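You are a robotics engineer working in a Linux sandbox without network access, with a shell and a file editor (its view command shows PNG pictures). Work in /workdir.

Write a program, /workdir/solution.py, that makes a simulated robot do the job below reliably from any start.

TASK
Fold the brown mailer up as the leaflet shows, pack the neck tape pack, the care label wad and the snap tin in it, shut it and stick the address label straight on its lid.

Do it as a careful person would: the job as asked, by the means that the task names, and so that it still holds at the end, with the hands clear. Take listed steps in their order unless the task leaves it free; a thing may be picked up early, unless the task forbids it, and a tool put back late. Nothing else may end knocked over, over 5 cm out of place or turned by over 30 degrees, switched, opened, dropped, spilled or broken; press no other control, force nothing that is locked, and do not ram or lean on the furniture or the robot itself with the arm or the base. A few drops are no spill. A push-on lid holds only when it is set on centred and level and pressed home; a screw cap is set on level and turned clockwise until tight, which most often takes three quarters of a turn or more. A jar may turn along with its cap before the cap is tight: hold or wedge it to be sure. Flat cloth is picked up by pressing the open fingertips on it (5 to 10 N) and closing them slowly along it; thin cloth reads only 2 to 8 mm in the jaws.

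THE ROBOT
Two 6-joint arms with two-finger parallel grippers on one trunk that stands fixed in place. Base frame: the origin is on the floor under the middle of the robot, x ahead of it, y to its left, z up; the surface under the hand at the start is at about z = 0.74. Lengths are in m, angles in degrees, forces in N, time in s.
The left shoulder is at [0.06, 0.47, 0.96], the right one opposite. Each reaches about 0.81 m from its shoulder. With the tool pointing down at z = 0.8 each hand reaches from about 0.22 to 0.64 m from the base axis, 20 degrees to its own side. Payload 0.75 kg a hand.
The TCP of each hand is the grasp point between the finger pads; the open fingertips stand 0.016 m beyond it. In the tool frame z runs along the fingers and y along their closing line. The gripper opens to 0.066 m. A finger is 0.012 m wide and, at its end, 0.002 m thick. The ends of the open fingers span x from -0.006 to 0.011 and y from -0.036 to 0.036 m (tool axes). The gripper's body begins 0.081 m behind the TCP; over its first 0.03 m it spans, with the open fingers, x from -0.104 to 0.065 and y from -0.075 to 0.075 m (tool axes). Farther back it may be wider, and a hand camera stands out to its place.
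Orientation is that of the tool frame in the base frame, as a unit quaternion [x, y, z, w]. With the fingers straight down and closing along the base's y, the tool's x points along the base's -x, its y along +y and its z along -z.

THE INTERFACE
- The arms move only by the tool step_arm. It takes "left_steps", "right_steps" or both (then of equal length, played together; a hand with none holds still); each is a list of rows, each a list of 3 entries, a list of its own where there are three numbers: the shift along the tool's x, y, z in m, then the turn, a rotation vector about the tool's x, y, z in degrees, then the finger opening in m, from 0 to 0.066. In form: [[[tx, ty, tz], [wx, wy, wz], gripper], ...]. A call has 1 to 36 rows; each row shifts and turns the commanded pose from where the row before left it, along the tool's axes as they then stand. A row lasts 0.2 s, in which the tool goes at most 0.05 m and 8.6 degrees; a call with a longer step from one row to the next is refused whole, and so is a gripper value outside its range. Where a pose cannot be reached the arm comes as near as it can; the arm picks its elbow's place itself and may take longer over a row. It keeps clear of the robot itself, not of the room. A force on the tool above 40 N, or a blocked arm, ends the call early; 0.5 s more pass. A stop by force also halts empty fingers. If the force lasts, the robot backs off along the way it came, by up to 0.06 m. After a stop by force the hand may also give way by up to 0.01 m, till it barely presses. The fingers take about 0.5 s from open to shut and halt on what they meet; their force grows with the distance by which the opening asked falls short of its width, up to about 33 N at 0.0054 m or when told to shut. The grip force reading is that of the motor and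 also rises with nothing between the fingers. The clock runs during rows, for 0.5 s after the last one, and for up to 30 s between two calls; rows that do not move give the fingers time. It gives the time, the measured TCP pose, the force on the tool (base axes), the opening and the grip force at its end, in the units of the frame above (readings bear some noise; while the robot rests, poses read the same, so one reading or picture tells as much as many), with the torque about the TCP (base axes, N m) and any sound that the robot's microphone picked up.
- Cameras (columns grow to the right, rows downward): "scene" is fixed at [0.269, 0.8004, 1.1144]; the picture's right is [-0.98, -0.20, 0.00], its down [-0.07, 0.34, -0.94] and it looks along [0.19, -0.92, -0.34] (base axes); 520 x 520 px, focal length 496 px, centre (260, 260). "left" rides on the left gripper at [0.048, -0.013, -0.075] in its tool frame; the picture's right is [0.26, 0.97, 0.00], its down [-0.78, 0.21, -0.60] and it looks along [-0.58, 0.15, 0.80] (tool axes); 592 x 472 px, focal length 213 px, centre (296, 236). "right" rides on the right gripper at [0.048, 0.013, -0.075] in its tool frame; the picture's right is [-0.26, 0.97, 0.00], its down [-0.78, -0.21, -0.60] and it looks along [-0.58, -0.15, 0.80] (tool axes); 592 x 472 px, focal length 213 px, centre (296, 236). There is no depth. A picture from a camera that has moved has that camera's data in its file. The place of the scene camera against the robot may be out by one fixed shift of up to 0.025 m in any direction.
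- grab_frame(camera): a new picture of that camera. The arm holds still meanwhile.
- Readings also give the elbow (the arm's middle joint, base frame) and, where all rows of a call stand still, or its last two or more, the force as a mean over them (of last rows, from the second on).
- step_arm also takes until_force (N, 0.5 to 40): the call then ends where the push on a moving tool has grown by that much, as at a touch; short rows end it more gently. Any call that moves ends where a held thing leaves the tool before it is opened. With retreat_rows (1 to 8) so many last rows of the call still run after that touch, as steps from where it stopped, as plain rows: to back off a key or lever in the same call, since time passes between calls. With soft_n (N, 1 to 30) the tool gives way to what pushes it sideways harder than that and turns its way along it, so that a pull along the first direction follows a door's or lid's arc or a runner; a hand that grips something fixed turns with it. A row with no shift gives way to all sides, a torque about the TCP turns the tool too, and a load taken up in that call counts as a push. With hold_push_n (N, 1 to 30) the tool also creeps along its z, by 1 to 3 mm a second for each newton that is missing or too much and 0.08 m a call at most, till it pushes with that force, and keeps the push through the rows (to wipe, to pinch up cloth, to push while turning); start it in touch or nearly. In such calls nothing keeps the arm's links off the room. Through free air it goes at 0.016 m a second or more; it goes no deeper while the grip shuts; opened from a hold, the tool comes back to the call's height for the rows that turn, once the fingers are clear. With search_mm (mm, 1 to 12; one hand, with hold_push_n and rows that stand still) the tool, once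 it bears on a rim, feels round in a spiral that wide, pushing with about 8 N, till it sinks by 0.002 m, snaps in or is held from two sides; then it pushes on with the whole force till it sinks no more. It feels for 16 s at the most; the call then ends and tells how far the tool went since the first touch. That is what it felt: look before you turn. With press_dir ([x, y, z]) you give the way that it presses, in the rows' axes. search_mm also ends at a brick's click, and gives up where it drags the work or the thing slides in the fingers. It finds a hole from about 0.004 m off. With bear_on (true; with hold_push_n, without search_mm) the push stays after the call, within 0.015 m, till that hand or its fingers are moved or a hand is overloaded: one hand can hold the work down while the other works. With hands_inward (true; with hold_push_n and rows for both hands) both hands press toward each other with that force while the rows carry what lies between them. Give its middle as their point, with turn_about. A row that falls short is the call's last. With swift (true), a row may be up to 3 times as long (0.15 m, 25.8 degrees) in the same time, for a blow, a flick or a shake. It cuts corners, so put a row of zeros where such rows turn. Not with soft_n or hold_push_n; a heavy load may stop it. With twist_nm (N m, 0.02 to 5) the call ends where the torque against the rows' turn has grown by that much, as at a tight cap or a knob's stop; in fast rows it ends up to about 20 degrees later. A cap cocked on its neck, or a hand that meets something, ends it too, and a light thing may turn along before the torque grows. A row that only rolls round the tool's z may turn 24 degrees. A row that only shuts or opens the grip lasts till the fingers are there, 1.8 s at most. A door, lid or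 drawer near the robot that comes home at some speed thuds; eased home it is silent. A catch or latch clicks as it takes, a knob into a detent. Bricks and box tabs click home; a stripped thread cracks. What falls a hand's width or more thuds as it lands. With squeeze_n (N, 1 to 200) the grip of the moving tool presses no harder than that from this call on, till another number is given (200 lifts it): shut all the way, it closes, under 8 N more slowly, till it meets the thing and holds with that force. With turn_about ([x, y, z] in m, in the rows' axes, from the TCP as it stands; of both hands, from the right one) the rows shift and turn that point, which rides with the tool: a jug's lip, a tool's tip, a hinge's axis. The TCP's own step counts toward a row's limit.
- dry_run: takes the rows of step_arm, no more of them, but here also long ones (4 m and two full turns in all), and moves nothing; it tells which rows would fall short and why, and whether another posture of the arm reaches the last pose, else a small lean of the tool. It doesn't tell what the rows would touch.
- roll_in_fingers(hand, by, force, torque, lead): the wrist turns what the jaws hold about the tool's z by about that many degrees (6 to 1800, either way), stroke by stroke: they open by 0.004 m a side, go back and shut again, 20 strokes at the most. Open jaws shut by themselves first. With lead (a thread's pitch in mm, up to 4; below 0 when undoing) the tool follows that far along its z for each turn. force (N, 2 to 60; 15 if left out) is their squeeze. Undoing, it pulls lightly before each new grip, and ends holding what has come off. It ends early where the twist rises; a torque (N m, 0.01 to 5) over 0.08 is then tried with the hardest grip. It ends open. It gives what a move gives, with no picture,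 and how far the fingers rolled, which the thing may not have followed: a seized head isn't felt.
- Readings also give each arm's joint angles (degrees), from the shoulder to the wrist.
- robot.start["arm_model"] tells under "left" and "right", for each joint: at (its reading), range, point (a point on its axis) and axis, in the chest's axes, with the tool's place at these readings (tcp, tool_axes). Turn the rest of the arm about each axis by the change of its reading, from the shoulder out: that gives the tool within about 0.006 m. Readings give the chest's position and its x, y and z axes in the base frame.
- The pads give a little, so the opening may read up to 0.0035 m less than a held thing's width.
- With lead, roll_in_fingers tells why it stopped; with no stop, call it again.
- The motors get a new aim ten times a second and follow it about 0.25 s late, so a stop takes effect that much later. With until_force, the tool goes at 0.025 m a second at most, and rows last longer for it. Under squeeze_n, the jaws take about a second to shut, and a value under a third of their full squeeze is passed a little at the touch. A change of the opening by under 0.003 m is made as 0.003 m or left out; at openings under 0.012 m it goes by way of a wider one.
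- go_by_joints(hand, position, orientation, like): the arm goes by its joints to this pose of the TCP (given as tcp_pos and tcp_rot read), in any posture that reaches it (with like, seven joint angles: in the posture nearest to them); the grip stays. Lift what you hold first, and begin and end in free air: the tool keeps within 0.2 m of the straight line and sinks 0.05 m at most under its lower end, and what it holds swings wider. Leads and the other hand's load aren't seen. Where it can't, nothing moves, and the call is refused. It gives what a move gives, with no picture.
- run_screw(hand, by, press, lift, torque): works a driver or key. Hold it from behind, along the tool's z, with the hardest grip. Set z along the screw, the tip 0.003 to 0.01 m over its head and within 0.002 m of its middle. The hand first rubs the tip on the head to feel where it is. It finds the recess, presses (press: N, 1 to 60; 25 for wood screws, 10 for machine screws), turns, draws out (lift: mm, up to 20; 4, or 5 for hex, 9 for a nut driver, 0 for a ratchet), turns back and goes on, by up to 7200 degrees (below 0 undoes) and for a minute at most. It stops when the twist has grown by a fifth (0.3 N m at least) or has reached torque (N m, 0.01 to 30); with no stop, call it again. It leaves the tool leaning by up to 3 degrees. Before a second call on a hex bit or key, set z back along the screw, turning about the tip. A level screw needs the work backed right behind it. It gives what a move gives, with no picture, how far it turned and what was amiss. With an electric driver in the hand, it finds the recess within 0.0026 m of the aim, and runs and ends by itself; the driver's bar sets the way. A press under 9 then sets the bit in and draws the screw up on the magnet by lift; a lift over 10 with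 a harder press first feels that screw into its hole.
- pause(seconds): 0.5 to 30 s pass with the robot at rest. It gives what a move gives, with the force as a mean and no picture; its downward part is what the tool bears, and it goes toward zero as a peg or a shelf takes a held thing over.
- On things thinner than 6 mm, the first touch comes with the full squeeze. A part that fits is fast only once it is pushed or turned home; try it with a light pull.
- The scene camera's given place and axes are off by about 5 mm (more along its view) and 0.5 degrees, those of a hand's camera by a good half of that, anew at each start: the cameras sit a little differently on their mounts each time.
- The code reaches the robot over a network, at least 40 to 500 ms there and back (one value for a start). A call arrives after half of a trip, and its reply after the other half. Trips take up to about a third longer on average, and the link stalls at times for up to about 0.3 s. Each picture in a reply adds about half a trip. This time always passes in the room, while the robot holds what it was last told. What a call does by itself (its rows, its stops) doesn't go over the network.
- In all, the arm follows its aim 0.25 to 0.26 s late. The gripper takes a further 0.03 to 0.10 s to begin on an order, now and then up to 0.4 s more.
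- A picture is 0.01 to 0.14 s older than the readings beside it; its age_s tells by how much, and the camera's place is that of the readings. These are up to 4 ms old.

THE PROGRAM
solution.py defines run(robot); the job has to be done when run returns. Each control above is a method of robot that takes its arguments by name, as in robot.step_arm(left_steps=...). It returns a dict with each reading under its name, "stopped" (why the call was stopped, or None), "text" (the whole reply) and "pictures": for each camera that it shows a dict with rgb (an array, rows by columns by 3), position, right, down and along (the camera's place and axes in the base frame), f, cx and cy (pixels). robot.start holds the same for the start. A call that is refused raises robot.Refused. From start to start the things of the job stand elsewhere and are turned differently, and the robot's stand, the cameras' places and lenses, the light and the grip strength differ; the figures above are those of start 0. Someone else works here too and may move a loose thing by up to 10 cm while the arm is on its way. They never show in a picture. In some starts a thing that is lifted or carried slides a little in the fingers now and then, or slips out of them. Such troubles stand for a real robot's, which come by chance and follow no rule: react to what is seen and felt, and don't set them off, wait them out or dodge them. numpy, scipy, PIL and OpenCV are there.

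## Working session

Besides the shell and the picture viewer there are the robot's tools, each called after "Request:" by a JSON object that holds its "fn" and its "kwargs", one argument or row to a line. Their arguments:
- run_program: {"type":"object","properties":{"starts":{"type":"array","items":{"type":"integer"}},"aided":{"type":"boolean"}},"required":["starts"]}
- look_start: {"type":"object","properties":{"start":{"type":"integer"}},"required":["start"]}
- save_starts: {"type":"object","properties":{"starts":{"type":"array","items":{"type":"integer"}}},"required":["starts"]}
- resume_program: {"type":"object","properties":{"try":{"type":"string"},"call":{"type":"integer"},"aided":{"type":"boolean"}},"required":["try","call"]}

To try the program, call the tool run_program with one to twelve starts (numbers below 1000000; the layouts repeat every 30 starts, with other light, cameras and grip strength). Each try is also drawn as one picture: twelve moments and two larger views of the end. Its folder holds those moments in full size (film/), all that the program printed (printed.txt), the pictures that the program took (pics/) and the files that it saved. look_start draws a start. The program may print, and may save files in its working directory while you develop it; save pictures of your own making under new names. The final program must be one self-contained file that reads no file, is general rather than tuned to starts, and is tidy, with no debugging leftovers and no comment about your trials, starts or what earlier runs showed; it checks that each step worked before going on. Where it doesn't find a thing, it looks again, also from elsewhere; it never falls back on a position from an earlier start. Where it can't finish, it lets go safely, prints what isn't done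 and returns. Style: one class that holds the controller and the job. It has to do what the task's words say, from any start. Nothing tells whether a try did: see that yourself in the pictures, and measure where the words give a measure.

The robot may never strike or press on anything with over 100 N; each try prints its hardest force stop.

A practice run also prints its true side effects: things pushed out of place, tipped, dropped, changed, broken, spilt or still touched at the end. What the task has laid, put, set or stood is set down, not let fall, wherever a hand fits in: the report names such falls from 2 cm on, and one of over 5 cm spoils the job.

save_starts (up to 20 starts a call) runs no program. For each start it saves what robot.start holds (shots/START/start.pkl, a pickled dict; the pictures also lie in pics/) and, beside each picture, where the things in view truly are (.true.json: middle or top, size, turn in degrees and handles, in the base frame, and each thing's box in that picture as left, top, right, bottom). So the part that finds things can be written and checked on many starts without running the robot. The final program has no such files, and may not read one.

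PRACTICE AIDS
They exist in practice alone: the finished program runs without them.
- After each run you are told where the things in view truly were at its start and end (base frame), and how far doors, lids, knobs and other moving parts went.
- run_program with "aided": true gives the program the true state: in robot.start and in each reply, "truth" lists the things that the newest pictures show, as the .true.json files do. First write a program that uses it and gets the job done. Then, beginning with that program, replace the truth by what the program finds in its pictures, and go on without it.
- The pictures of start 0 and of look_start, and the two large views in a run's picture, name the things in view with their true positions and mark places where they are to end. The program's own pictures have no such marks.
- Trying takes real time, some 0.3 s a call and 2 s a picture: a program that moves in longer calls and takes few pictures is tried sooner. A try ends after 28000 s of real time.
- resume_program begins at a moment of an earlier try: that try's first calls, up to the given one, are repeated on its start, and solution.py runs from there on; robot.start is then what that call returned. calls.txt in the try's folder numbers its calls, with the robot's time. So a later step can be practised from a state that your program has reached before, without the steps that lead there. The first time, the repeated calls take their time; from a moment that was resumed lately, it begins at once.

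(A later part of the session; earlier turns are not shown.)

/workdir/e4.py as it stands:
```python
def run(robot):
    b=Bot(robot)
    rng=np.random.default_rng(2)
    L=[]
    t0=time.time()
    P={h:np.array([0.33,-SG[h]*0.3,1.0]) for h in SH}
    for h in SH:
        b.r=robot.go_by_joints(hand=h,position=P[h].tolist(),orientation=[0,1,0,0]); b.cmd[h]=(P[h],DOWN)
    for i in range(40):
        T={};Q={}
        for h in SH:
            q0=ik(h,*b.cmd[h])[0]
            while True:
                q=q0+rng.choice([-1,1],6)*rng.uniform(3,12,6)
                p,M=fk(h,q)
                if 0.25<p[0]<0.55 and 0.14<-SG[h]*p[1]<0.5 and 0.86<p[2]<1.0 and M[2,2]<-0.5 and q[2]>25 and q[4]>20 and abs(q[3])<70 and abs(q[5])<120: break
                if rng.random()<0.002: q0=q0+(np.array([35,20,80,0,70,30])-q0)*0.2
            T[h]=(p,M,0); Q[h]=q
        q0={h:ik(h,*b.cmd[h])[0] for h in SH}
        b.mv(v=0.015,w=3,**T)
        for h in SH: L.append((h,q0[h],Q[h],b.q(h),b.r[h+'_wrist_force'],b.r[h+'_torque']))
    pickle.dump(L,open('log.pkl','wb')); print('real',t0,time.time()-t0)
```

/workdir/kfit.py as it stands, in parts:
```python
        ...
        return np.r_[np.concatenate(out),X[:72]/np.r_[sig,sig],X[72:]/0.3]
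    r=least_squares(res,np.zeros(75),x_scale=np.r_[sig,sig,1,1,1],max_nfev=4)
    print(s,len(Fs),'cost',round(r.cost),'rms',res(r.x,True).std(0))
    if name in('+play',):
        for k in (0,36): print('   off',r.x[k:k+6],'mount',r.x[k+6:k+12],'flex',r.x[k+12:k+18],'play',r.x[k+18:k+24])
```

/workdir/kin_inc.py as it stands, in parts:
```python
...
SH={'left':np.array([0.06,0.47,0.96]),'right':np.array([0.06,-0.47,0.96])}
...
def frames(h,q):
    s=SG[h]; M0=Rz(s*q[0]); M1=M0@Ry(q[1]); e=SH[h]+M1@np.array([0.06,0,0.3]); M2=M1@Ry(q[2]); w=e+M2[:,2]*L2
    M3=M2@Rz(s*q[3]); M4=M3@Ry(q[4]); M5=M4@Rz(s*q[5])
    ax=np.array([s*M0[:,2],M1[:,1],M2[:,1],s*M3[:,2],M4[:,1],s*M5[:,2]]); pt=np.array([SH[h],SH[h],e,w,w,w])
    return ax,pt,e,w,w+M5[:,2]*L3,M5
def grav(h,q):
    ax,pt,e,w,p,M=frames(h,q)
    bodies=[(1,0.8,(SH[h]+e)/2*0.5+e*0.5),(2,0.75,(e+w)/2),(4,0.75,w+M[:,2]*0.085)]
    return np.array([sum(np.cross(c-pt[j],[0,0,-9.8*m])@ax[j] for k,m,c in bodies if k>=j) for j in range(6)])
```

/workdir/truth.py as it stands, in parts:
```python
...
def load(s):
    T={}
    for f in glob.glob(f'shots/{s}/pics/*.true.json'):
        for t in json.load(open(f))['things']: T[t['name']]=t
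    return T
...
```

Request:
{"fn": "run_program", "kwargs": {
  "starts": [5,6,7,8]
}}

```text
start 5: the program crashed; ended at 59 s after 26 calls; force stops 0; side effects: none; picture: runs/007_start5/film.png
truly, at the start (base frame, m): brown mailer middle [0.35, 0.013, 0.741], turned -90.0 degrees; neck tape pack middle [0.432, 0.344, 0.756], turned 131.0 degrees; brown mailer inside top [0.354, 0.013, 0.743], turned -90.0 degrees; care label wad middle [0.531, 0.441, 0.757], turned 138.0 degrees; snap tin middle [0.48, 0.397, 0.757], turned 134.0 degrees; address label middle [0.355, -0.283, 0.816], turned -94.0 degrees; brown mailer front wall middle [0.263, 0.013, 0.741], turned to 0.0 degrees (shut 90.0, open 0.0); brown mailer right front ear middle [0.263, -0.102, 0.741], turned to -0.0 degrees (shut 90.0, open 0.0); trim board middle [0.481, 0.392, 0.744], turned 134.0 degrees; brown mailer right outer wall middle [0.35, -0.112, 0.741], turned to -0.0 degrees (shut 90.0, open 0.0); brown mailer left front ear middle [0.264, 0.128, 0.741], turned to -0.0 degrees (shut 90.0, open 0.0); brown mailer right wall top middle [0.35, -0.147, 0.741], turned to 0.0 degrees (shut 90.0, open 0.0); brown mailer back wall middle [0.439, 0.013, 0.741], turned to -0.0 degrees (shut 90.0, open 0.0); brown mailer left outer wall middle [0.351, 0.138, 0.741], turned to -0.0 degrees (shut 90.0, open 0.0); brown mailer right back ear middle [0.437, -0.102, 0.741], turned to 0.0 degrees (shut 90.0, open 0.0); brown mailer right inner wall middle [0.35, -0.181, 0.741], turned to 0.0 degrees (shut 90.0, open 0.0)
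truly, at the end (base frame, m): brown mailer middle [0.35, 0.013, 0.741], turned -90.0 degrees; neck tape pack middle [0.432, 0.344, 0.756], turned 131.0 degrees; brown mailer inside top [0.354, 0.013, 0.743], turned -90.0 degrees; care label wad middle [0.531, 0.441, 0.757], turned 138.0 degrees; snap tin middle [0.48, 0.397, 0.757], turned 134.0 degrees; address label middle [0.355, -0.283, 0.816], turned -94.0 degrees; pressing cloth middle [0.471, -0.458, 0.762], its own corners [[0.421, -0.541, 0.75], [0.525, -0.533, 0.748], [0.528, -0.384, 0.767], [0.392, -0.395, 0.796]], 35% lying open; cloth dish middle [0.47, -0.47, 0.752], turned -90.0 degrees; olive t-shirt middle [0.672, -0.446, 0.789], its own corners (two of the hem, then the upper outer ends) [[0.69, -0.525, 0.746], [0.661, -0.43, 0.745], [0.781, -0.517, 0.757], [0.616, -0.51, 0.745]], the middle of its top edge [0.71, -0.363, 0.751], 11% lying open; label feeder middle [0.416, -0.287, 0.777], turned -94.0 degrees; trim board middle [0.481, 0.392, 0.744], turned 134.0 degrees; tee tub middle [0.69, -0.445, 0.78], turned -90.0 degrees; brown mailer left inner wall middle [0.351, 0.207, 0.741], turned to 0.0 degrees (shut 90.0, open 0.0); brown mailer left wall top middle [0.351, 0.173, 0.741], turned to 0.0 degrees (shut 90.0, open 0.0); brown mailer left outer wall middle [0.351, 0.138, 0.741], turned to -0.0 degrees (shut 90.0, open 0.0); brown mailer left back ear middle [0.437, 0.127, 0.741], turned to 0.0 degrees (shut 90.0, open 0.0)
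truly, parts that move: brown mailer front wall turns from 90 (shut) to 0 (open) degrees: 0 at the start, 0 to 0 on the way, 0 at the end; brown mailer right front ear turns from 90 (shut) to 0 (open) degrees: -0 at the start, -0 to -0 on the way, -0 at the end; brown mailer right outer wall turns from 90 (shut) to 0 (open) degrees: -0 at the start, -0 to -0 on the way, -0 at the end; brown mailer left front ear turns from 90 (shut) to 0 (open) degrees: -0 at the start, -0 to -0 on the way, -0 at the end; brown mailer right wall top turns from 90 (shut) to 0 (open) degrees: 0 at the start, 0 to 0 on the way, 0 at the end; brown mailer back wall turns from 90 (shut) to 0 (open) degrees: -0 at the start, -0 to -0 on the way, -0 at the end; brown mailer left outer wall turns from 90 (shut) to 0 (open) degrees: -0 at the start, -0 to -0 on the way, -0 at the end; brown mailer right back ear turns from 90 (shut) to 0 (open) degrees: 0 at the start, 0 to 0 on the way, 0 at the end
Traceback (most recent call last):
  File "solution.py", line 82, in run
    q0=ik(h,*b.cmd[h])[0]
       ~~~~~~~~~~~~~~~^^^
IndexError: list index out of range

start 6: the program crashed; ended at 56 s after 26 calls; force stops 0; side effects: none; picture: runs/007_start6/film.png
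truly, at the start (base frame, m): brown mailer middle [0.31, -0.037, 0.741], turned -93.0 degrees; neck tape pack middle [0.535, 0.304, 0.756], turned -97.0 degrees; brown mailer inside top [0.314, -0.037, 0.743], turned -93.0 degrees; care label wad middle [0.397, 0.313, 0.757], turned -90.0 degrees; snap tin middle [0.464, 0.304, 0.757], turned -94.0 degrees; address label middle [0.4, -0.252, 0.816], turned -110.0 degrees; brown mailer back wall middle [0.398, -0.041, 0.741], turned to -0.0 degrees (shut 90.0, open 0.0); brown mailer right back ear middle [0.392, -0.156, 0.741], turned to 0.0 degrees (shut 90.0, open 0.0); brown mailer right outer wall middle [0.305, -0.162, 0.741], turned to -0.0 degrees (shut 90.0, open 0.0); brown mailer lid middle [0.485, -0.045, 0.741], turned to -0.0 degrees (shut 90.0, open 0.0); brown mailer front wall middle [0.223, -0.033, 0.741], turned to 0.0 degrees (shut 90.0, open 0.0); brown mailer left back ear middle [0.402, 0.074, 0.741], turned to 0.0 degrees (shut 90.0, open 0.0); brown mailer left outer wall middle [0.316, 0.088, 0.741], turned to -0.0 degrees (shut 90.0, open 0.0); brown mailer right wall top middle [0.303, -0.197, 0.741], turned to 0.0 degrees (shut 90.0, open 0.0); brown mailer right lid wing middle [0.48, -0.15, 0.741], turned to 0.0 degrees (shut 90.0, open 0.0); brown mailer right front ear middle [0.218, -0.148, 0.741], turned to -0.0 degrees (shut 90.0, open 0.0)
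truly, at the end (base frame, m): brown mailer middle [0.31, -0.037, 0.741], turned -93.0 degrees; neck tape pack middle [0.535, 0.304, 0.756], turned -97.0 degrees; brown mailer inside top [0.314, -0.037, 0.743], turned -93.0 degrees; care label wad middle [0.397, 0.313, 0.757], turned -90.0 degrees; snap tin middle [0.464, 0.304, 0.757], turned -94.0 degrees; address label middle [0.4, -0.252, 0.816], turned -110.0 degrees; pressing cloth middle [0.47, -0.509, 0.762], its own corners [[0.421, -0.591, 0.75], [0.524, -0.583, 0.748], [0.528, -0.434, 0.767], [0.391, -0.445, 0.796]], 35% lying open; cloth dish middle [0.47, -0.52, 0.752], turned -90.0 degrees; label feeder middle [0.457, -0.272, 0.777], turned -110.0 degrees; olive t-shirt middle [0.672, -0.496, 0.789], its own corners (two of the hem, then the upper outer ends) [[0.69, -0.575, 0.746], [0.661, -0.48, 0.745], [0.781, -0.567, 0.757], [0.616, -0.56, 0.745]], the middle of its top edge [0.71, -0.413, 0.751], 11% lying open; trim board middle [0.467, 0.308, 0.744], turned -94.0 degrees; tee tub middle [0.69, -0.495, 0.78], turned -90.0 degrees; brown mailer left inner wall middle [0.319, 0.157, 0.741], turned to 0.0 degrees (shut 90.0, open 0.0); brown mailer right lid wing middle [0.48, -0.15, 0.741], turned to 0.0 degrees (shut 90.0, open 0.0); brown mailer right inner wall middle [0.301, -0.231, 0.741], turned to 0.0 degrees (shut 90.0, open 0.0); brown mailer left wall top middle [0.318, 0.123, 0.741], turned to 0.0 degrees (shut 90.0, open 0.0)
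truly, parts that move: brown mailer back wall turns from 90 (shut) to 0 (open) degrees: -0 at the start, -0 to -0 on the way, -0 at the end; brown mailer right back ear turns from 90 (shut) to 0 (open) degrees: 0 at the start, 0 to 0 on the way, 0 at the end; brown mailer right outer wall turns from 90 (shut) to 0 (open) degrees: -0 at the start, -0 to -0 on the way, -0 at the end; brown mailer lid turns from 90 (shut) to 0 (open) degrees: -0 at the start, -0 to -0 on the way, -0 at the end; brown mailer front wall turns from 90 (shut) to 0 (open) degrees: 0 at the start, 0 to 0 on the way, 0 at the end; brown mailer left back ear turns from 90 (shut) to 0 (open) degrees: 0 at the start, 0 to 0 on the way, 0 at the end; brown mailer left outer wall turns from 90 (shut) to 0 (open) degrees: -0 at the start, -0 to -0 on the way, -0 at the end; brown mailer right wall top turns from 90 (shut) to 0 (open) degrees: 0 at the start, 0 to 0 on the way, 0 at the end
Traceback (most recent call last):
  File "solution.py", line 82, in run
    q0=ik(h,*b.cmd[h])[0]
       ~~~~~~~~~~~~~~~^^^
IndexError: list index out of range

start 7: the program crashed; ended at 56 s after 26 calls; force stops 0; side effects: none; picture: runs/007_start7/film.png
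truly, at the start (base frame, m): brown mailer middle [0.296, -0.088, 0.741], turned -76.0 degrees; neck tape pack middle [0.551, 0.216, 0.756], turned -99.0 degrees; brown mailer inside top [0.3, -0.087, 0.743], turned -76.0 degrees; care label wad middle [0.414, 0.231, 0.757], turned -92.0 degrees; snap tin middle [0.48, 0.22, 0.757], turned -96.0 degrees; address label middle [0.393, -0.32, 0.816], turned -108.0 degrees; brown mailer back wall middle [0.382, -0.066, 0.741], turned to -0.0 degrees (shut 90.0, open 0.0); brown mailer right back ear middle [0.408, -0.178, 0.741], turned to 0.0 degrees (shut 90.0, open 0.0); brown mailer right outer wall middle [0.327, -0.209, 0.741], turned to -0.0 degrees (shut 90.0, open 0.0); brown mailer front wall middle [0.211, -0.109, 0.741], turned to 0.0 degrees (shut 90.0, open 0.0); brown mailer lid middle [0.465, -0.045, 0.741], turned to -0.0 degrees (shut 90.0, open 0.0); brown mailer right wall top middle [0.335, -0.243, 0.741], turned to 0.0 degrees (shut 90.0, open 0.0); brown mailer left back ear middle [0.352, 0.045, 0.741], turned to 0.0 degrees (shut 90.0, open 0.0); brown mailer left outer wall middle [0.266, 0.033, 0.741], turned to -0.0 degrees (shut 90.0, open 0.0); brown mailer right lid wing middle [0.491, -0.147, 0.741], turned to 0.0 degrees (shut 90.0, open 0.0); brown mailer right front ear middle [0.24, -0.22, 0.741], turned to -0.0 degrees (shut 90.0, open 0.0)
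truly, at the end (base frame, m): brown mailer middle [0.296, -0.088, 0.741], turned -76.0 degrees; neck tape pack middle [0.551, 0.216, 0.756], turned -99.0 degrees; brown mailer inside top [0.3, -0.087, 0.743], turned -76.0 degrees; care label wad middle [0.414, 0.231, 0.757], turned -92.0 degrees; snap tin middle [0.48, 0.22, 0.757], turned -96.0 degrees; address label middle [0.393, -0.32, 0.816], turned -108.0 degrees; label feeder middle [0.451, -0.339, 0.777], turned -108.0 degrees; pressing cloth middle [0.471, -0.558, 0.762], its own corners [[0.421, -0.641, 0.75], [0.525, -0.633, 0.748], [0.528, -0.484, 0.767], [0.392, -0.495, 0.796]], 35% lying open; olive t-shirt middle [0.673, -0.546, 0.789], its own corners (two of the hem, then the upper outer ends) [[0.69, -0.625, 0.746], [0.661, -0.53, 0.745], [0.781, -0.617, 0.757], [0.617, -0.61, 0.745]], the middle of its top edge [0.71, -0.463, 0.751], 11% lying open; trim board middle [0.483, 0.224, 0.744], turned -96.0 degrees; tee tub middle [0.69, -0.545, 0.78], turned -90.0 degrees; brown mailer right inner wall middle [0.344, -0.276, 0.741], turned to 0.0 degrees (shut 90.0, open 0.0); brown mailer right wall top middle [0.335, -0.243, 0.741], turned to 0.0 degrees (shut 90.0, open 0.0); brown mailer right back ear middle [0.408, -0.178, 0.741], turned to 0.0 degrees (shut 90.0, open 0.0); brown mailer right lid wing middle [0.491, -0.147, 0.741], turned to 0.0 degrees (shut 90.0, open 0.0); brown mailer right outer wall middle [0.327, -0.209, 0.741], turned to -0.0 degrees (shut 90.0, open 0.0)
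truly, parts that move: brown mailer back wall turns from 90 (shut) to 0 (open) degrees: -0 at the start, -0 to -0 on the way, -0 at the end; brown mailer right back ear turns from 90 (shut) to 0 (open) degrees: 0 at the start, 0 to 0 on the way, 0 at the end; brown mailer right outer wall turns from 90 (shut) to 0 (open) degrees: -0 at the start, -0 to -0 on the way, -0 at the end; brown mailer front wall turns from 90 (shut) to 0 (open) degrees: 0 at the start, 0 to 0 on the way, 0 at the end; brown mailer lid turns from 90 (shut) to 0 (open) degrees: -0 at the start, -0 to -0 on the way, -0 at the end; brown mailer right wall top turns from 90 (shut) to 0 (open) degrees: 0 at the start, 0 to 0 on the way, 0 at the end; brown mailer left back ear turns from 90 (shut) to 0 (open) degrees: 0 at the start, 0 to 0 on the way, 0 at the end; brown mailer left outer wall turns from 90 (shut) to 0 (open) degrees: -0 at the start, -0 to -0 on the way, -0 at the end
Traceback (most recent call last):
  File "solution.py", line 82, in run
    q0=ik(h,*b.cmd[h])[0]
       ~~~~~~~~~~~~~~~^^^
IndexError: list index out of range

start 8: the program crashed; ended at 57 s after 26 calls; force stops 0; side effects: none; picture: runs/007_start8/film.png
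truly, at the start (base frame, m): brown mailer middle [0.306, -0.032, 0.741], turned -86.0 degrees; neck tape pack middle [0.463, 0.302, 0.756], turned 174.0 degrees; brown mailer inside top [0.31, -0.031, 0.743], turned -86.0 degrees; care label wad middle [0.471, 0.439, 0.757], turned -179.0 degrees; snap tin middle [0.463, 0.373, 0.757], turned 177.0 degrees; address label middle [0.412, -0.296, 0.816], turned -70.0 degrees; trim board middle [0.467, 0.37, 0.744], turned 177.0 degrees; brown mailer back wall middle [0.394, -0.026, 0.741], turned to -0.0 degrees (shut 90.0, open 0.0); brown mailer right back ear middle [0.4, -0.141, 0.741], turned to 0.0 degrees (shut 90.0, open 0.0); brown mailer right outer wall middle [0.314, -0.156, 0.741], turned to -0.0 degrees (shut 90.0, open 0.0); brown mailer lid middle [0.48, -0.021, 0.741], turned to -0.0 degrees (shut 90.0, open 0.0); brown mailer front wall middle [0.219, -0.037, 0.741], turned to 0.0 degrees (shut 90.0, open 0.0); brown mailer left back ear middle [0.385, 0.089, 0.741], turned to 0.0 degrees (shut 90.0, open 0.0); brown mailer left outer wall middle [0.298, 0.093, 0.741], turned to -0.0 degrees (shut 90.0, open 0.0); brown mailer right wall top middle [0.317, -0.191, 0.741], turned to 0.0 degrees (shut 90.0, open 0.0); brown mailer right lid wing middle [0.488, -0.126, 0.741], turned to 0.0 degrees (shut 90.0, open 0.0)
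truly, at the end (base frame, m): brown mailer middle [0.306, -0.032, 0.741], turned -86.0 degrees; neck tape pack middle [0.463, 0.302, 0.756], turned 174.0 degrees; brown mailer inside top [0.31, -0.031, 0.743], turned -86.0 degrees; care label wad middle [0.471, 0.439, 0.757], turned -179.0 degrees; snap tin middle [0.463, 0.373, 0.757], turned 177.0 degrees; address label middle [0.412, -0.296, 0.816], turned -70.0 degrees; pressing cloth middle [0.47, -0.509, 0.762], its own corners [[0.421, -0.591, 0.75], [0.524, -0.583, 0.748], [0.528, -0.434, 0.767], [0.391, -0.445, 0.796]], 35% lying open; cloth dish middle [0.47, -0.52, 0.752], turned -90.0 degrees; label feeder middle [0.469, -0.276, 0.777], turned -70.0 degrees; trim board middle [0.467, 0.37, 0.744], turned 177.0 degrees; olive t-shirt middle [0.672, -0.496, 0.789], its own corners (two of the hem, then the upper outer ends) [[0.69, -0.575, 0.746], [0.661, -0.48, 0.745], [0.781, -0.567, 0.757], [0.616, -0.56, 0.745]], the middle of its top edge [0.71, -0.413, 0.751], 11% lying open; tee tub middle [0.69, -0.495, 0.78], turned -90.0 degrees; brown mailer left inner wall middle [0.294, 0.162, 0.741], turned to 0.0 degrees (shut 90.0, open 0.0); brown mailer right inner wall middle [0.319, -0.225, 0.741], turned to 0.0 degrees (shut 90.0, open 0.0); brown mailer left wall top middle [0.296, 0.128, 0.741], turned to 0.0 degrees (shut 90.0, open 0.0); brown mailer right lid wing middle [0.488, -0.126, 0.741], turned to 0.0 degrees (shut 90.0, open 0.0)
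truly, parts that move: brown mailer back wall turns from 90 (shut) to 0 (open) degrees: -0 at the start, -0 to -0 on the way, -0 at the end; brown mailer right back ear turns from 90 (shut) to 0 (open) degrees: 0 at the start, 0 to 0 on the way, 0 at the end; brown mailer right outer wall turns from 90 (shut) to 0 (open) degrees: -0 at the start, -0 to -0 on the way, -0 at the end; brown mailer lid turns from 90 (shut) to 0 (open) degrees: -0 at the start, -0 to -0 on the way, -0 at the end; brown mailer front wall turns from 90 (shut) to 0 (open) degrees: 0 at the start, 0 to 0 on the way, 0 at the end; brown mailer left back ear turns from 90 (shut) to 0 (open) degrees: 0 at the start, 0 to 0 on the way, 0 at the end; brown mailer left outer wall turns from 90 (shut) to 0 (open) degrees: -0 at the start, -0 to -0 on the way, -0 at the end; brown mailer right wall top turns from 90 (shut) to 0 (open) degrees: 0 at the start, 0 to 0 on the way, 0 at the end
Traceback (most recent call last):
  File "solution.py", line 82, in run
    q0=ik(h,*b.cmd[h])[0]
       ~~~~~~~~~~~~~~~^^^
IndexError: list index out of range
```

```bash
cd /workdir; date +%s; sed -n '/^def frames/,/^def model/p' kfit.py | head -n -1 >> kin_inc.py; python3 - <<'E'
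import pickle, numpy as np
from kin_inc import *
np.set_printoptions(linewidth=200,suppress=True,precision=2)
for s in (5,6,7,8):
    L=pickle.load(open(f'runs/007_start{s}/log.pkl','rb'))
    for h in SH:
        D=[e for e in L if e[0]==h]
        dq=np.array([e[2]-e[1] for e in D]); er=np.array([e[3]-e[2] for e in D]); tau=np.array([grav(h,e[2]) for e in D])
        o=f'{s}{h[0]}'
        for j in range(6):
            ok=abs(dq[:,j])>3.5; sg=np.sign(dq[ok,j]); t=tau[ok,j]
            A=np.c_[-sg,np.ones(ok.sum())] if j in(0,5) else np.c_[-sg,np.ones(ok.sum()),-sg*abs(t),t]
            x=np.linalg.lstsq(A,er[ok,j],rcond=None)[0]
            o+=f' |{x} {np.std(A@x-er[ok,j]):.2f}'
        print(o)
print(tau.mean(0),tau.std(0))
E
```

```text
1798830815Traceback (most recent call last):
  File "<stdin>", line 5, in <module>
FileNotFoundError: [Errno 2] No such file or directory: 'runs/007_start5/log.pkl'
```

```bash
cd /workdir; sed -i 's/and q\[2\]>25 and/and q[2]>25 and q[1]<62 and q[4]<120 and/' e4.py; cat kin_inc.py base0.py e4.py > solution.py
```

```text
(no output)
```

Request:
{"fn": "run_program", "kwargs": {
  "starts": [5,8]
}}

```text
start 5: the program ran to its end; ended at 95 s after 42 calls; force stops 0; side effects: none; picture: runs/008_start5/film.png
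truly, at the start (base frame, m): brown mailer middle [0.35, 0.013, 0.741], turned -90.0 degrees; neck tape pack middle [0.432, 0.344, 0.756], turned 131.0 degrees; brown mailer inside top [0.354, 0.013, 0.743], turned -90.0 degrees; care label wad middle [0.531, 0.441, 0.757], turned 138.0 degrees; snap tin middle [0.48, 0.397, 0.757], turned 134.0 degrees; address label middle [0.355, -0.283, 0.816], turned -94.0 degrees; brown mailer front wall middle [0.263, 0.013, 0.741], turned to 0.0 degrees (shut 90.0, open 0.0); brown mailer right front ear middle [0.263, -0.102, 0.741], turned to -0.0 degrees (shut 90.0, open 0.0); trim board middle [0.481, 0.392, 0.744], turned 134.0 degrees; brown mailer right outer wall middle [0.35, -0.112, 0.741], turned to -0.0 degrees (shut 90.0, open 0.0); brown mailer left front ear middle [0.264, 0.128, 0.741], turned to -0.0 degrees (shut 90.0, open 0.0); brown mailer right wall top middle [0.35, -0.147, 0.741], turned to 0.0 degrees (shut 90.0, open 0.0); brown mailer back wall middle [0.439, 0.013, 0.741], turned to -0.0 degrees (shut 90.0, open 0.0); brown mailer left outer wall middle [0.351, 0.138, 0.741], turned to -0.0 degrees (shut 90.0, open 0.0); brown mailer right back ear middle [0.437, -0.102, 0.741], turned to 0.0 degrees (shut 90.0, open 0.0); brown mailer right inner wall middle [0.35, -0.181, 0.741], turned to 0.0 degrees (shut 90.0, open 0.0)
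truly, at the end (base frame, m): brown mailer middle [0.35, 0.013, 0.741], turned -90.0 degrees; neck tape pack middle [0.432, 0.344, 0.756], turned 131.0 degrees; brown mailer inside top [0.354, 0.013, 0.743], turned -90.0 degrees; care label wad middle [0.531, 0.441, 0.757], turned 138.0 degrees; snap tin middle [0.48, 0.397, 0.757], turned 134.0 degrees; address label middle [0.355, -0.283, 0.816], turned -94.0 degrees; pressing cloth middle [0.471, -0.458, 0.762], its own corners [[0.421, -0.541, 0.75], [0.525, -0.533, 0.748], [0.528, -0.384, 0.767], [0.392, -0.395, 0.796]], 35% lying open; cloth dish middle [0.47, -0.47, 0.752], turned -90.0 degrees; brown mailer left inner wall middle [0.351, 0.207, 0.741], turned to 0.0 degrees (shut 90.0, open 0.0); label feeder middle [0.416, -0.287, 0.777], turned -94.0 degrees; trim board middle [0.481, 0.392, 0.744], turned 134.0 degrees; brown mailer left wall top middle [0.351, 0.173, 0.741], turned to 0.0 degrees (shut 90.0, open 0.0); brown mailer left outer wall middle [0.351, 0.138, 0.741], turned to -0.0 degrees (shut 90.0, open 0.0); brown mailer left front ear middle [0.264, 0.128, 0.741], turned to -0.0 degrees (shut 90.0, open 0.0); olive t-shirt middle [0.672, -0.446, 0.789], its own corners (two of the hem, then the upper outer ends) [[0.69, -0.525, 0.746], [0.661, -0.43, 0.745], [0.781, -0.517, 0.757], [0.616, -0.51, 0.745]], the middle of its top edge [0.71, -0.363, 0.751], 11% lying open; brown mailer left back ear middle [0.437, 0.127, 0.741], turned to 0.0 degrees (shut 90.0, open 0.0)
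truly, parts that move: brown mailer front wall turns from 90 (shut) to 0 (open) degrees: 0 at the start, 0 to 0 on the way, 0 at the end; brown mailer right front ear turns from 90 (shut) to 0 (open) degrees: -0 at the start, -0 to -0 on the way, -0 at the end; brown mailer right outer wall turns from 90 (shut) to 0 (open) degrees: -0 at the start, -0 to -0 on the way, -0 at the end; brown mailer left front ear turns from 90 (shut) to 0 (open) degrees: -0 at the start, -0 to -0 on the way, -0 at the end; brown mailer right wall top turns from 90 (shut) to 0 (open) degrees: 0 at the start, 0 to 0 on the way, 0 at the end; brown mailer back wall turns from 90 (shut) to 0 (open) degrees: -0 at the start, -0 to -0 on the way, -0 at the end; brown mailer left outer wall turns from 90 (shut) to 0 (open) degrees: -0 at the start, -0 to -0 on the way, -0 at the end; brown mailer right back ear turns from 90 (shut) to 0 (open) degrees: 0 at the start, 0 to 0 on the way, 0 at the end
real 1798830855.8006096 72.24198722839355

start 8: the program ran to its end; ended at 92 s after 42 calls; force stops 0; side effects: none; picture: runs/008_start8/film.png
truly, at the start (base frame, m): brown mailer middle [0.306, -0.032, 0.741], turned -86.0 degrees; neck tape pack middle [0.463, 0.302, 0.756], turned 174.0 degrees; brown mailer inside top [0.31, -0.031, 0.743], turned -86.0 degrees; care label wad middle [0.471, 0.439, 0.757], turned -179.0 degrees; snap tin middle [0.463, 0.373, 0.757], turned 177.0 degrees; address label middle [0.412, -0.296, 0.816], turned -70.0 degrees; trim board middle [0.467, 0.37, 0.744], turned 177.0 degrees; brown mailer back wall middle [0.394, -0.026, 0.741], turned to -0.0 degrees (shut 90.0, open 0.0); brown mailer right back ear middle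 [0.4, -0.141, 0.741], turned to 0.0 degrees (shut 90.0, open 0.0); brown mailer right outer wall middle [0.314, -0.156, 0.741], turned to -0.0 degrees (shut 90.0, open 0.0); brown mailer lid middle [0.48, -0.021, 0.741], turned to -0.0 degrees (shut 90.0, open 0.0); brown mailer front wall middle [0.219, -0.037, 0.741], turned to 0.0 degrees (shut 90.0, open 0.0); brown mailer left back ear middle [0.385, 0.089, 0.741], turned to 0.0 degrees (shut 90.0, open 0.0); brown mailer left outer wall middle [0.298, 0.093, 0.741], turned to -0.0 degrees (shut 90.0, open 0.0); brown mailer right wall top middle [0.317, -0.191, 0.741], turned to 0.0 degrees (shut 90.0, open 0.0); brown mailer right lid wing middle [0.488, -0.126, 0.741], turned to 0.0 degrees (shut 90.0, open 0.0)
truly, at the end (base frame, m): brown mailer middle [0.306, -0.032, 0.741], turned -86.0 degrees; neck tape pack middle [0.463, 0.302, 0.756], turned 174.0 degrees; brown mailer inside top [0.31, -0.031, 0.743], turned -86.0 degrees; care label wad middle [0.471, 0.439, 0.757], turned -179.0 degrees; snap tin middle [0.463, 0.373, 0.757], turned 177.0 degrees; address label middle [0.412, -0.296, 0.816], turned -70.0 degrees; pressing cloth middle [0.47, -0.509, 0.762], its own corners [[0.421, -0.591, 0.75], [0.524, -0.583, 0.748], [0.528, -0.434, 0.767], [0.391, -0.445, 0.796]], 35% lying open; cloth dish middle [0.47, -0.52, 0.752], turned -90.0 degrees; trim board middle [0.467, 0.37, 0.744], turned 177.0 degrees; label feeder middle [0.469, -0.276, 0.777], turned -70.0 degrees; brown mailer left inner wall middle [0.294, 0.162, 0.741], turned to 0.0 degrees (shut 90.0, open 0.0); olive t-shirt middle [0.672, -0.496, 0.789], its own corners (two of the hem, then the upper outer ends) [[0.69, -0.575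, 0.746], [0.661, -0.48, 0.745], [0.781, -0.567, 0.757], [0.616, -0.56, 0.745]], the middle of its top edge [0.71, -0.413, 0.751], 11% lying open; brown mailer left wall top middle [0.296, 0.128, 0.741], turned to 0.0 degrees (shut 90.0, open 0.0); brown mailer left outer wall middle [0.298, 0.093, 0.741], turned to -0.0 degrees (shut 90.0, open 0.0); brown mailer right inner wall middle [0.319, -0.225, 0.741], turned to 0.0 degrees (shut 90.0, open 0.0); tee tub middle [0.69, -0.495, 0.78], turned -90.0 degrees
truly, parts that move: brown mailer back wall turns from 90 (shut) to 0 (open) degrees: -0 at the start, -0 to -0 on the way, -0 at the end; brown mailer right back ear turns from 90 (shut) to 0 (open) degrees: 0 at the start, 0 to 0 on the way, 0 at the end; brown mailer right outer wall turns from 90 (shut) to 0 (open) degrees: -0 at the start, -0 to -0 on the way, -0 at the end; brown mailer lid turns from 90 (shut) to 0 (open) degrees: -0 at the start, -0 to -0 on the way, -0 at the end; brown mailer front wall turns from 90 (shut) to 0 (open) degrees: 0 at the start, 0 to 0 on the way, 0 at the end; brown mailer left back ear turns from 90 (shut) to 0 (open) degrees: 0 at the start, 0 to 0 on the way, 0 at the end; brown mailer left outer wall turns from 90 (shut) to 0 (open) degrees: -0 at the start, -0 to -0 on the way, -0 at the end; brown mailer right wall top turns from 90 (shut) to 0 (open) degrees: 0 at the start, 0 to 0 on the way, 0 at the end
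real 1798830857.0810502 69.78141593933105
```

```bash
cd /workdir; python3 - <<'E'
import pickle, numpy as np
from kin_inc import *
np.set_printoptions(linewidth=200,suppress=True,precision=2)
for s in (5,8):
    L=pickle.load(open(f'runs/008_start{s}/log.pkl','rb'))
    for h in SH:
        D=[e for e in L if e[0]==h]
        dq=np.array([e[2]-e[1] for e in D]); er=np.array([e[3]-e[2] for e in D]); tau=np.array([grav(h,e[2]) for e in D])
        o=f'{s}{h[0]}'
        for j in range(6):
            ok=abs(dq[:,j])>3.5; sg=np.sign(dq[ok,j]); t=tau[ok,j]
            A=np.c_[-sg,np.ones(ok.sum())] if j in(0,5) else np.c_[-sg,np.ones(ok.sum()),-sg*abs(t),t]
            x=np.linalg.lstsq(A,er[ok,j],rcond=None)[0]
            o+=f' |{x} {np.std(A@x-er[ok,j]):.2f}'
        print(o)
print(tau.mean(0),tau.std(0))
for a,b,c in list(zip(dq,er,tau))[:16]: print(np.round(a),b,c[1:5])
E
```

```text
5l |[0.2  0.05] 0.17 |[0.57 0.22 0.06 0.16] 0.22 |[ 0.87  0.61 -0.13 -0.16] 0.22 |[ 0.18  0.08 -0.1   0.6 ] 0.12 |[0.22 0.08 0.2  0.73] 0.22 |[ 0.15 -0.01] 0.21
5r |[0.16 0.01] 0.10 |[0.78 0.06 0.06 0.21] 0.24 |[-0.76 -0.18  0.39  0.07] 0.46 |[ 0.17 -0.02  0.04  0.9 ] 0.09 |[ 0.3   0.17 -0.05  0.56] 0.24 |[0.18 0.05] 0.17
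8l |[0.26 0.04] 0.13 |[0.6  0.44 0.06 0.12] 0.14 |[ 0.54  0.05 -0.01  0.05] 0.15 |[0.21 0.02 0.02 0.7 ] 0.11 |[ 0.24  0.01 -0.    0.39] 0.17 |[ 0.15 -0.  ] 0.15
8r |[0.15 0.01] 0.11 |[ 0.38 -0.07  0.12  0.22] 0.16 |[ 0.73 -0.51 -0.14  0.24] 0.29 |[ 0.16 -0.01  0.08  0.97] 0.09 |[0.27 0.11 0.04 0.53] 0.25 |[0.22 0.05] 0.17
[ 0.    6.4   2.92 -0.16 -0.19  0.  ] [0.   1.49 0.25 0.09 0.14 0.  ]
[ 10.   8.   9.   8. -12.   5.] [-0.25 -0.08 -0.09 -0.26  0.12 -0.14] [ 4.26  2.83 -0.07 -0.06]
[  4.  -3. -11.   9.   5.  -5.] [-0.2   1.75  0.88 -0.4  -0.13  0.28] [ 4.35  3.25 -0.16  0.04]
[-5. -4.  5.  6.  4. -4.] [ 0.18  1.64 -0.04 -0.42 -0.32  0.24] [ 3.9   3.19 -0.22 -0.02]
[ 9.  4. -5. -4. -5.  6.] [-0.18  0.11  0.77 -0.09  0.39  0.08] [ 4.45  3.26 -0.18  0.04]
[-4.  7. -7. -9.  6.  7.] [ 0.21 -0.06  0.96  0.09 -0.31 -0.25] [ 5.11  3.19 -0.09 -0.01]
[-10.   8. -11. -11.  -7.  -9.] [0.16 0.41 0.31 0.07 0.83 0.08] [6.11 3.33 0.02 0.1 ]
[-9.  5. 10.  6. 11.  6.] [ 0.29  0.3  -0.42 -0.24 -0.08  0.14] [ 6.02  2.75 -0.04 -0.18]
[ 7. -6. 11. -5. 10.  9.] [ 0.08  1.9  -0.1  -0.02 -0.42 -0.12] [ 5.16  2.46  0.01 -0.33]
[-11.  -8.  -6.  12.  10.   9.] [ 0.19  2.05  0.39 -0.32 -0.15 -0.58] [ 4.77  2.85 -0.11 -0.29]
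[  5.  10. -10.  10.  10.   7.] [-0.14 -0.02  0.83 -0.34 -0.46 -0.16] [ 5.7   2.79 -0.21 -0.36]
[ -7.   9.  10.   6. -10.  -6.] [ 0.17  0.21 -0.46 -0.46  0.32  0.18] [ 6.02  2.24 -0.22 -0.44]
[ -3.  -3. -11.  11.  -5.  11.] [ 0.23  2.45  0.47 -0.61  0.41 -0.02] [ 6.32  2.82 -0.36 -0.27]
[ -6.   6.  -9. -12.  -4.   7.] [ 0.02  0.56  0.1  -0.17  0.57 -0.05] [ 6.93  2.94 -0.26 -0.21]
[ -5.  10. -10.   9. -10.  -7.] [ 0.21  0.47  0.41 -0.58  0.51  0.23] [ 7.86  3.07 -0.34 -0.12]
[  8.  -4. -12.  -9.   7.   4.] [-0.02  3.07  0.27 -0.1  -0.16  0.01] [ 7.82  3.3  -0.27 -0.01]
[12.  5.  5. -9. 12. -4.] [-0.28  0.6  -0.31  0.14 -0.13  0.13] [ 7.85  2.99 -0.17 -0.24]
```

```bash
cd /workdir; python3 - <<'E'
import pickle, numpy as np
from kin_inc import *
np.set_printoptions(linewidth=200,suppress=True,precision=3)
for s in (5,8):
    L=pickle.load(open(f'runs/008_start{s}/log.pkl','rb'))
    for h in SH:
        D=[e for e in L if e[0]==h]; T=[];E=[];G=[]
        for e in D:
            ax,pt,_,_,p,M=frames(h,e[3]); T.append(np.cross(ax,p-pt)@np.array(e[4])+ax@np.array(e[5])); E.append(np.radians(e[3]-e[2])); G.append(grav(h,e[3]))
        T,E,G=map(np.array,(T,E,G)); o=f'{s}{h[0]}'
        for j in range(6):
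            A=np.c_[E[:,j],G[:,j]*(j not in(0,5))]; x=np.linalg.lstsq(A,T[:,j],rcond=None)[0]; o+=f' | {x[0]:.0f} {x[1]:.2f} ~{np.std(A@x-T[:,j]):.2f}'
        print(o)
for s in range(6):
    d=pickle.load(open(f'shots/{s}/start.pkl','rb'))
    for h in SH:
        c=d['pictures'][h]; M=R.from_quat(d[h+'_tcp_rot']).as_matrix()
        print(s,h,M.T@(c['position']-d[h+'_tcp_pos'])*1000,M.T@c['along'],M.T@c['right'])
E
```

```text
5l | 38 0.00 ~0.29 | 18 -0.00 ~0.64 | 172 -0.22 ~1.17 | -3 0.59 ~0.22 | 14 0.07 ~1.11 | 2 0.00 ~0.02
5r | 24 0.00 ~0.52 | 28 -0.06 ~0.89 | 134 -0.02 ~1.53 | 2 0.33 ~0.20 | 12 0.38 ~1.43 | 1 0.00 ~0.02
8l | 27 0.00 ~0.30 | 17 -0.01 ~0.70 | 199 -0.24 ~1.05 | 15 0.48 ~0.23 | 7 0.03 ~1.16 | 2 0.00 ~0.03
8r | 2 0.00 ~0.50 | 28 -0.06 ~0.82 | 183 -0.16 ~1.41 | 13 -0.00 ~0.21 | 49 0.49 ~1.34 | 3 0.00 ~0.03
0 left [ 47.748 -12.252 -74.59 ] [-0.578  0.155  0.802] [ 0.259  0.966 -0.   ]
0 right [ 47.367  12.801 -74.028] [-0.579 -0.153  0.801] [-0.254  0.967  0.002]
1 left [ 48.575 -12.347 -74.838] [-0.575  0.151  0.804] [0.256 0.967 0.001]
1 right [ 47.691  12.853 -74.001] [-0.576 -0.154  0.803] [-0.257  0.966  0.001]
2 left [ 47.548 -12.25  -74.566] [-0.577  0.154  0.802] [0.258 0.966 0.   ]
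2 right [ 47.666  12.655 -73.851] [-0.577 -0.153  0.802] [-0.255  0.967  0.001]
3 left [ 47.549 -13.    -74.681] [-0.577  0.154  0.802] [0.258 0.966 0.   ]
3 right [ 48.642  12.469 -73.591] [-0.578 -0.151  0.802] [-0.253  0.967 -0.001]
4 left [ 47.847 -11.951 -74.338] [-0.577  0.154  0.802] [ 0.257  0.966 -0.001]
4 right [ 47.518  12.71  -74.028] [-0.576 -0.15   0.803] [-0.254  0.967 -0.002]
5 left [ 48.298 -11.801 -74.574] [-0.577  0.153  0.802] [0.256 0.967 0.   ]
5 right [ 47.263  13.243 -73.852] [-0.578 -0.155  0.801] [-0.257  0.966  0.001]
```

```bash
cd /workdir; sed -e "s/^for name,sig in .*/for name,sig in [('+base',[2]*6+[3]*3+[.4]*3+[.3]*6+[1e-3]*12+[.5,.5,.5,3,3,3])]:/" -e "s/if name in('+play',):/if True:/" -e "s/'play',r.x\[k+18:k+24\]/'base',r.x[k+30:k+36]/" -e "s/max_nfev=4/max_nfev=3/" kfit.py > kfit2.py; python3 kfit2.py
```

```text
== +base
0 29 cost 43 rms [0.33 0.4  0.27 0.09 0.09 0.07]
   off [ 0.93  0.33 -0.35 -1.74 -0.61 -1.74] mount [ 2.73  0.08 -1.4  -0.03  0.07  0.06] flex [-0.    0.01 -0.04  0.02 -0.    0.  ] base [ 0.2  -0.19 -0.06 -0.4   0.17  0.18]
   off [-0.36  0.38  0.12  0.03  1.27 -1.26] mount [-2.03 -2.19  0.23  0.12 -0.12 -0.03] flex [ 0.   -0.01 -0.06 -0.04 -0.02  0.  ] base [-0.11 -0.27 -0.02  1.24  1.37  0.86]
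5 31 cost 96 rms [0.45 0.61 0.43 0.11 0.11 0.08]
   off [ 0.38 -0.33  0.01 -0.61 -0.62  2.3 ] mount [ 0.43 -1.82 -1.85  0.23 -0.03 -0.07] flex [-0.    0.01 -0.    0.02  0.03  0.  ] base [ 0.03  0.01 -0.02 -1.34 -0.51  0.48]
   off [-0.33 -0.33 -0.11  1.79 -0.33 -2.76] mount [-0.86  0.8   0.45 -0.   -0.05 -0.13] flex [-0.    0.01 -0.03  0.02 -0.01 -0.  ] base [-0.01  0.05 -0.02 -1.81 -1.2  -0.7 ]
4 31 cost 136 rms [0.65 0.73 0.41 0.17 0.11 0.06]
   off [ 1.12 -0.49  0.39 -1.78 -1.93  0.96] mount [ 1.86 -2.08 -1.86  0.06  0.02 -0.01] flex [-0.    0.03  0.01  0.02  0.01 -0.  ] base [ 0.18 -0.25 -0.07 -1.86 -0.48  0.32]
   off [ 0.03  0.28 -0.09 -1.02  0.71  2.44] mount [-0.84  1.78 -0.33  0.03  0.07  0.07] flex [-0.    0.   -0.01 -0.01  0.   -0.  ] base [-0.13 -0.21  0.   -0.13  1.63  0.49]
```

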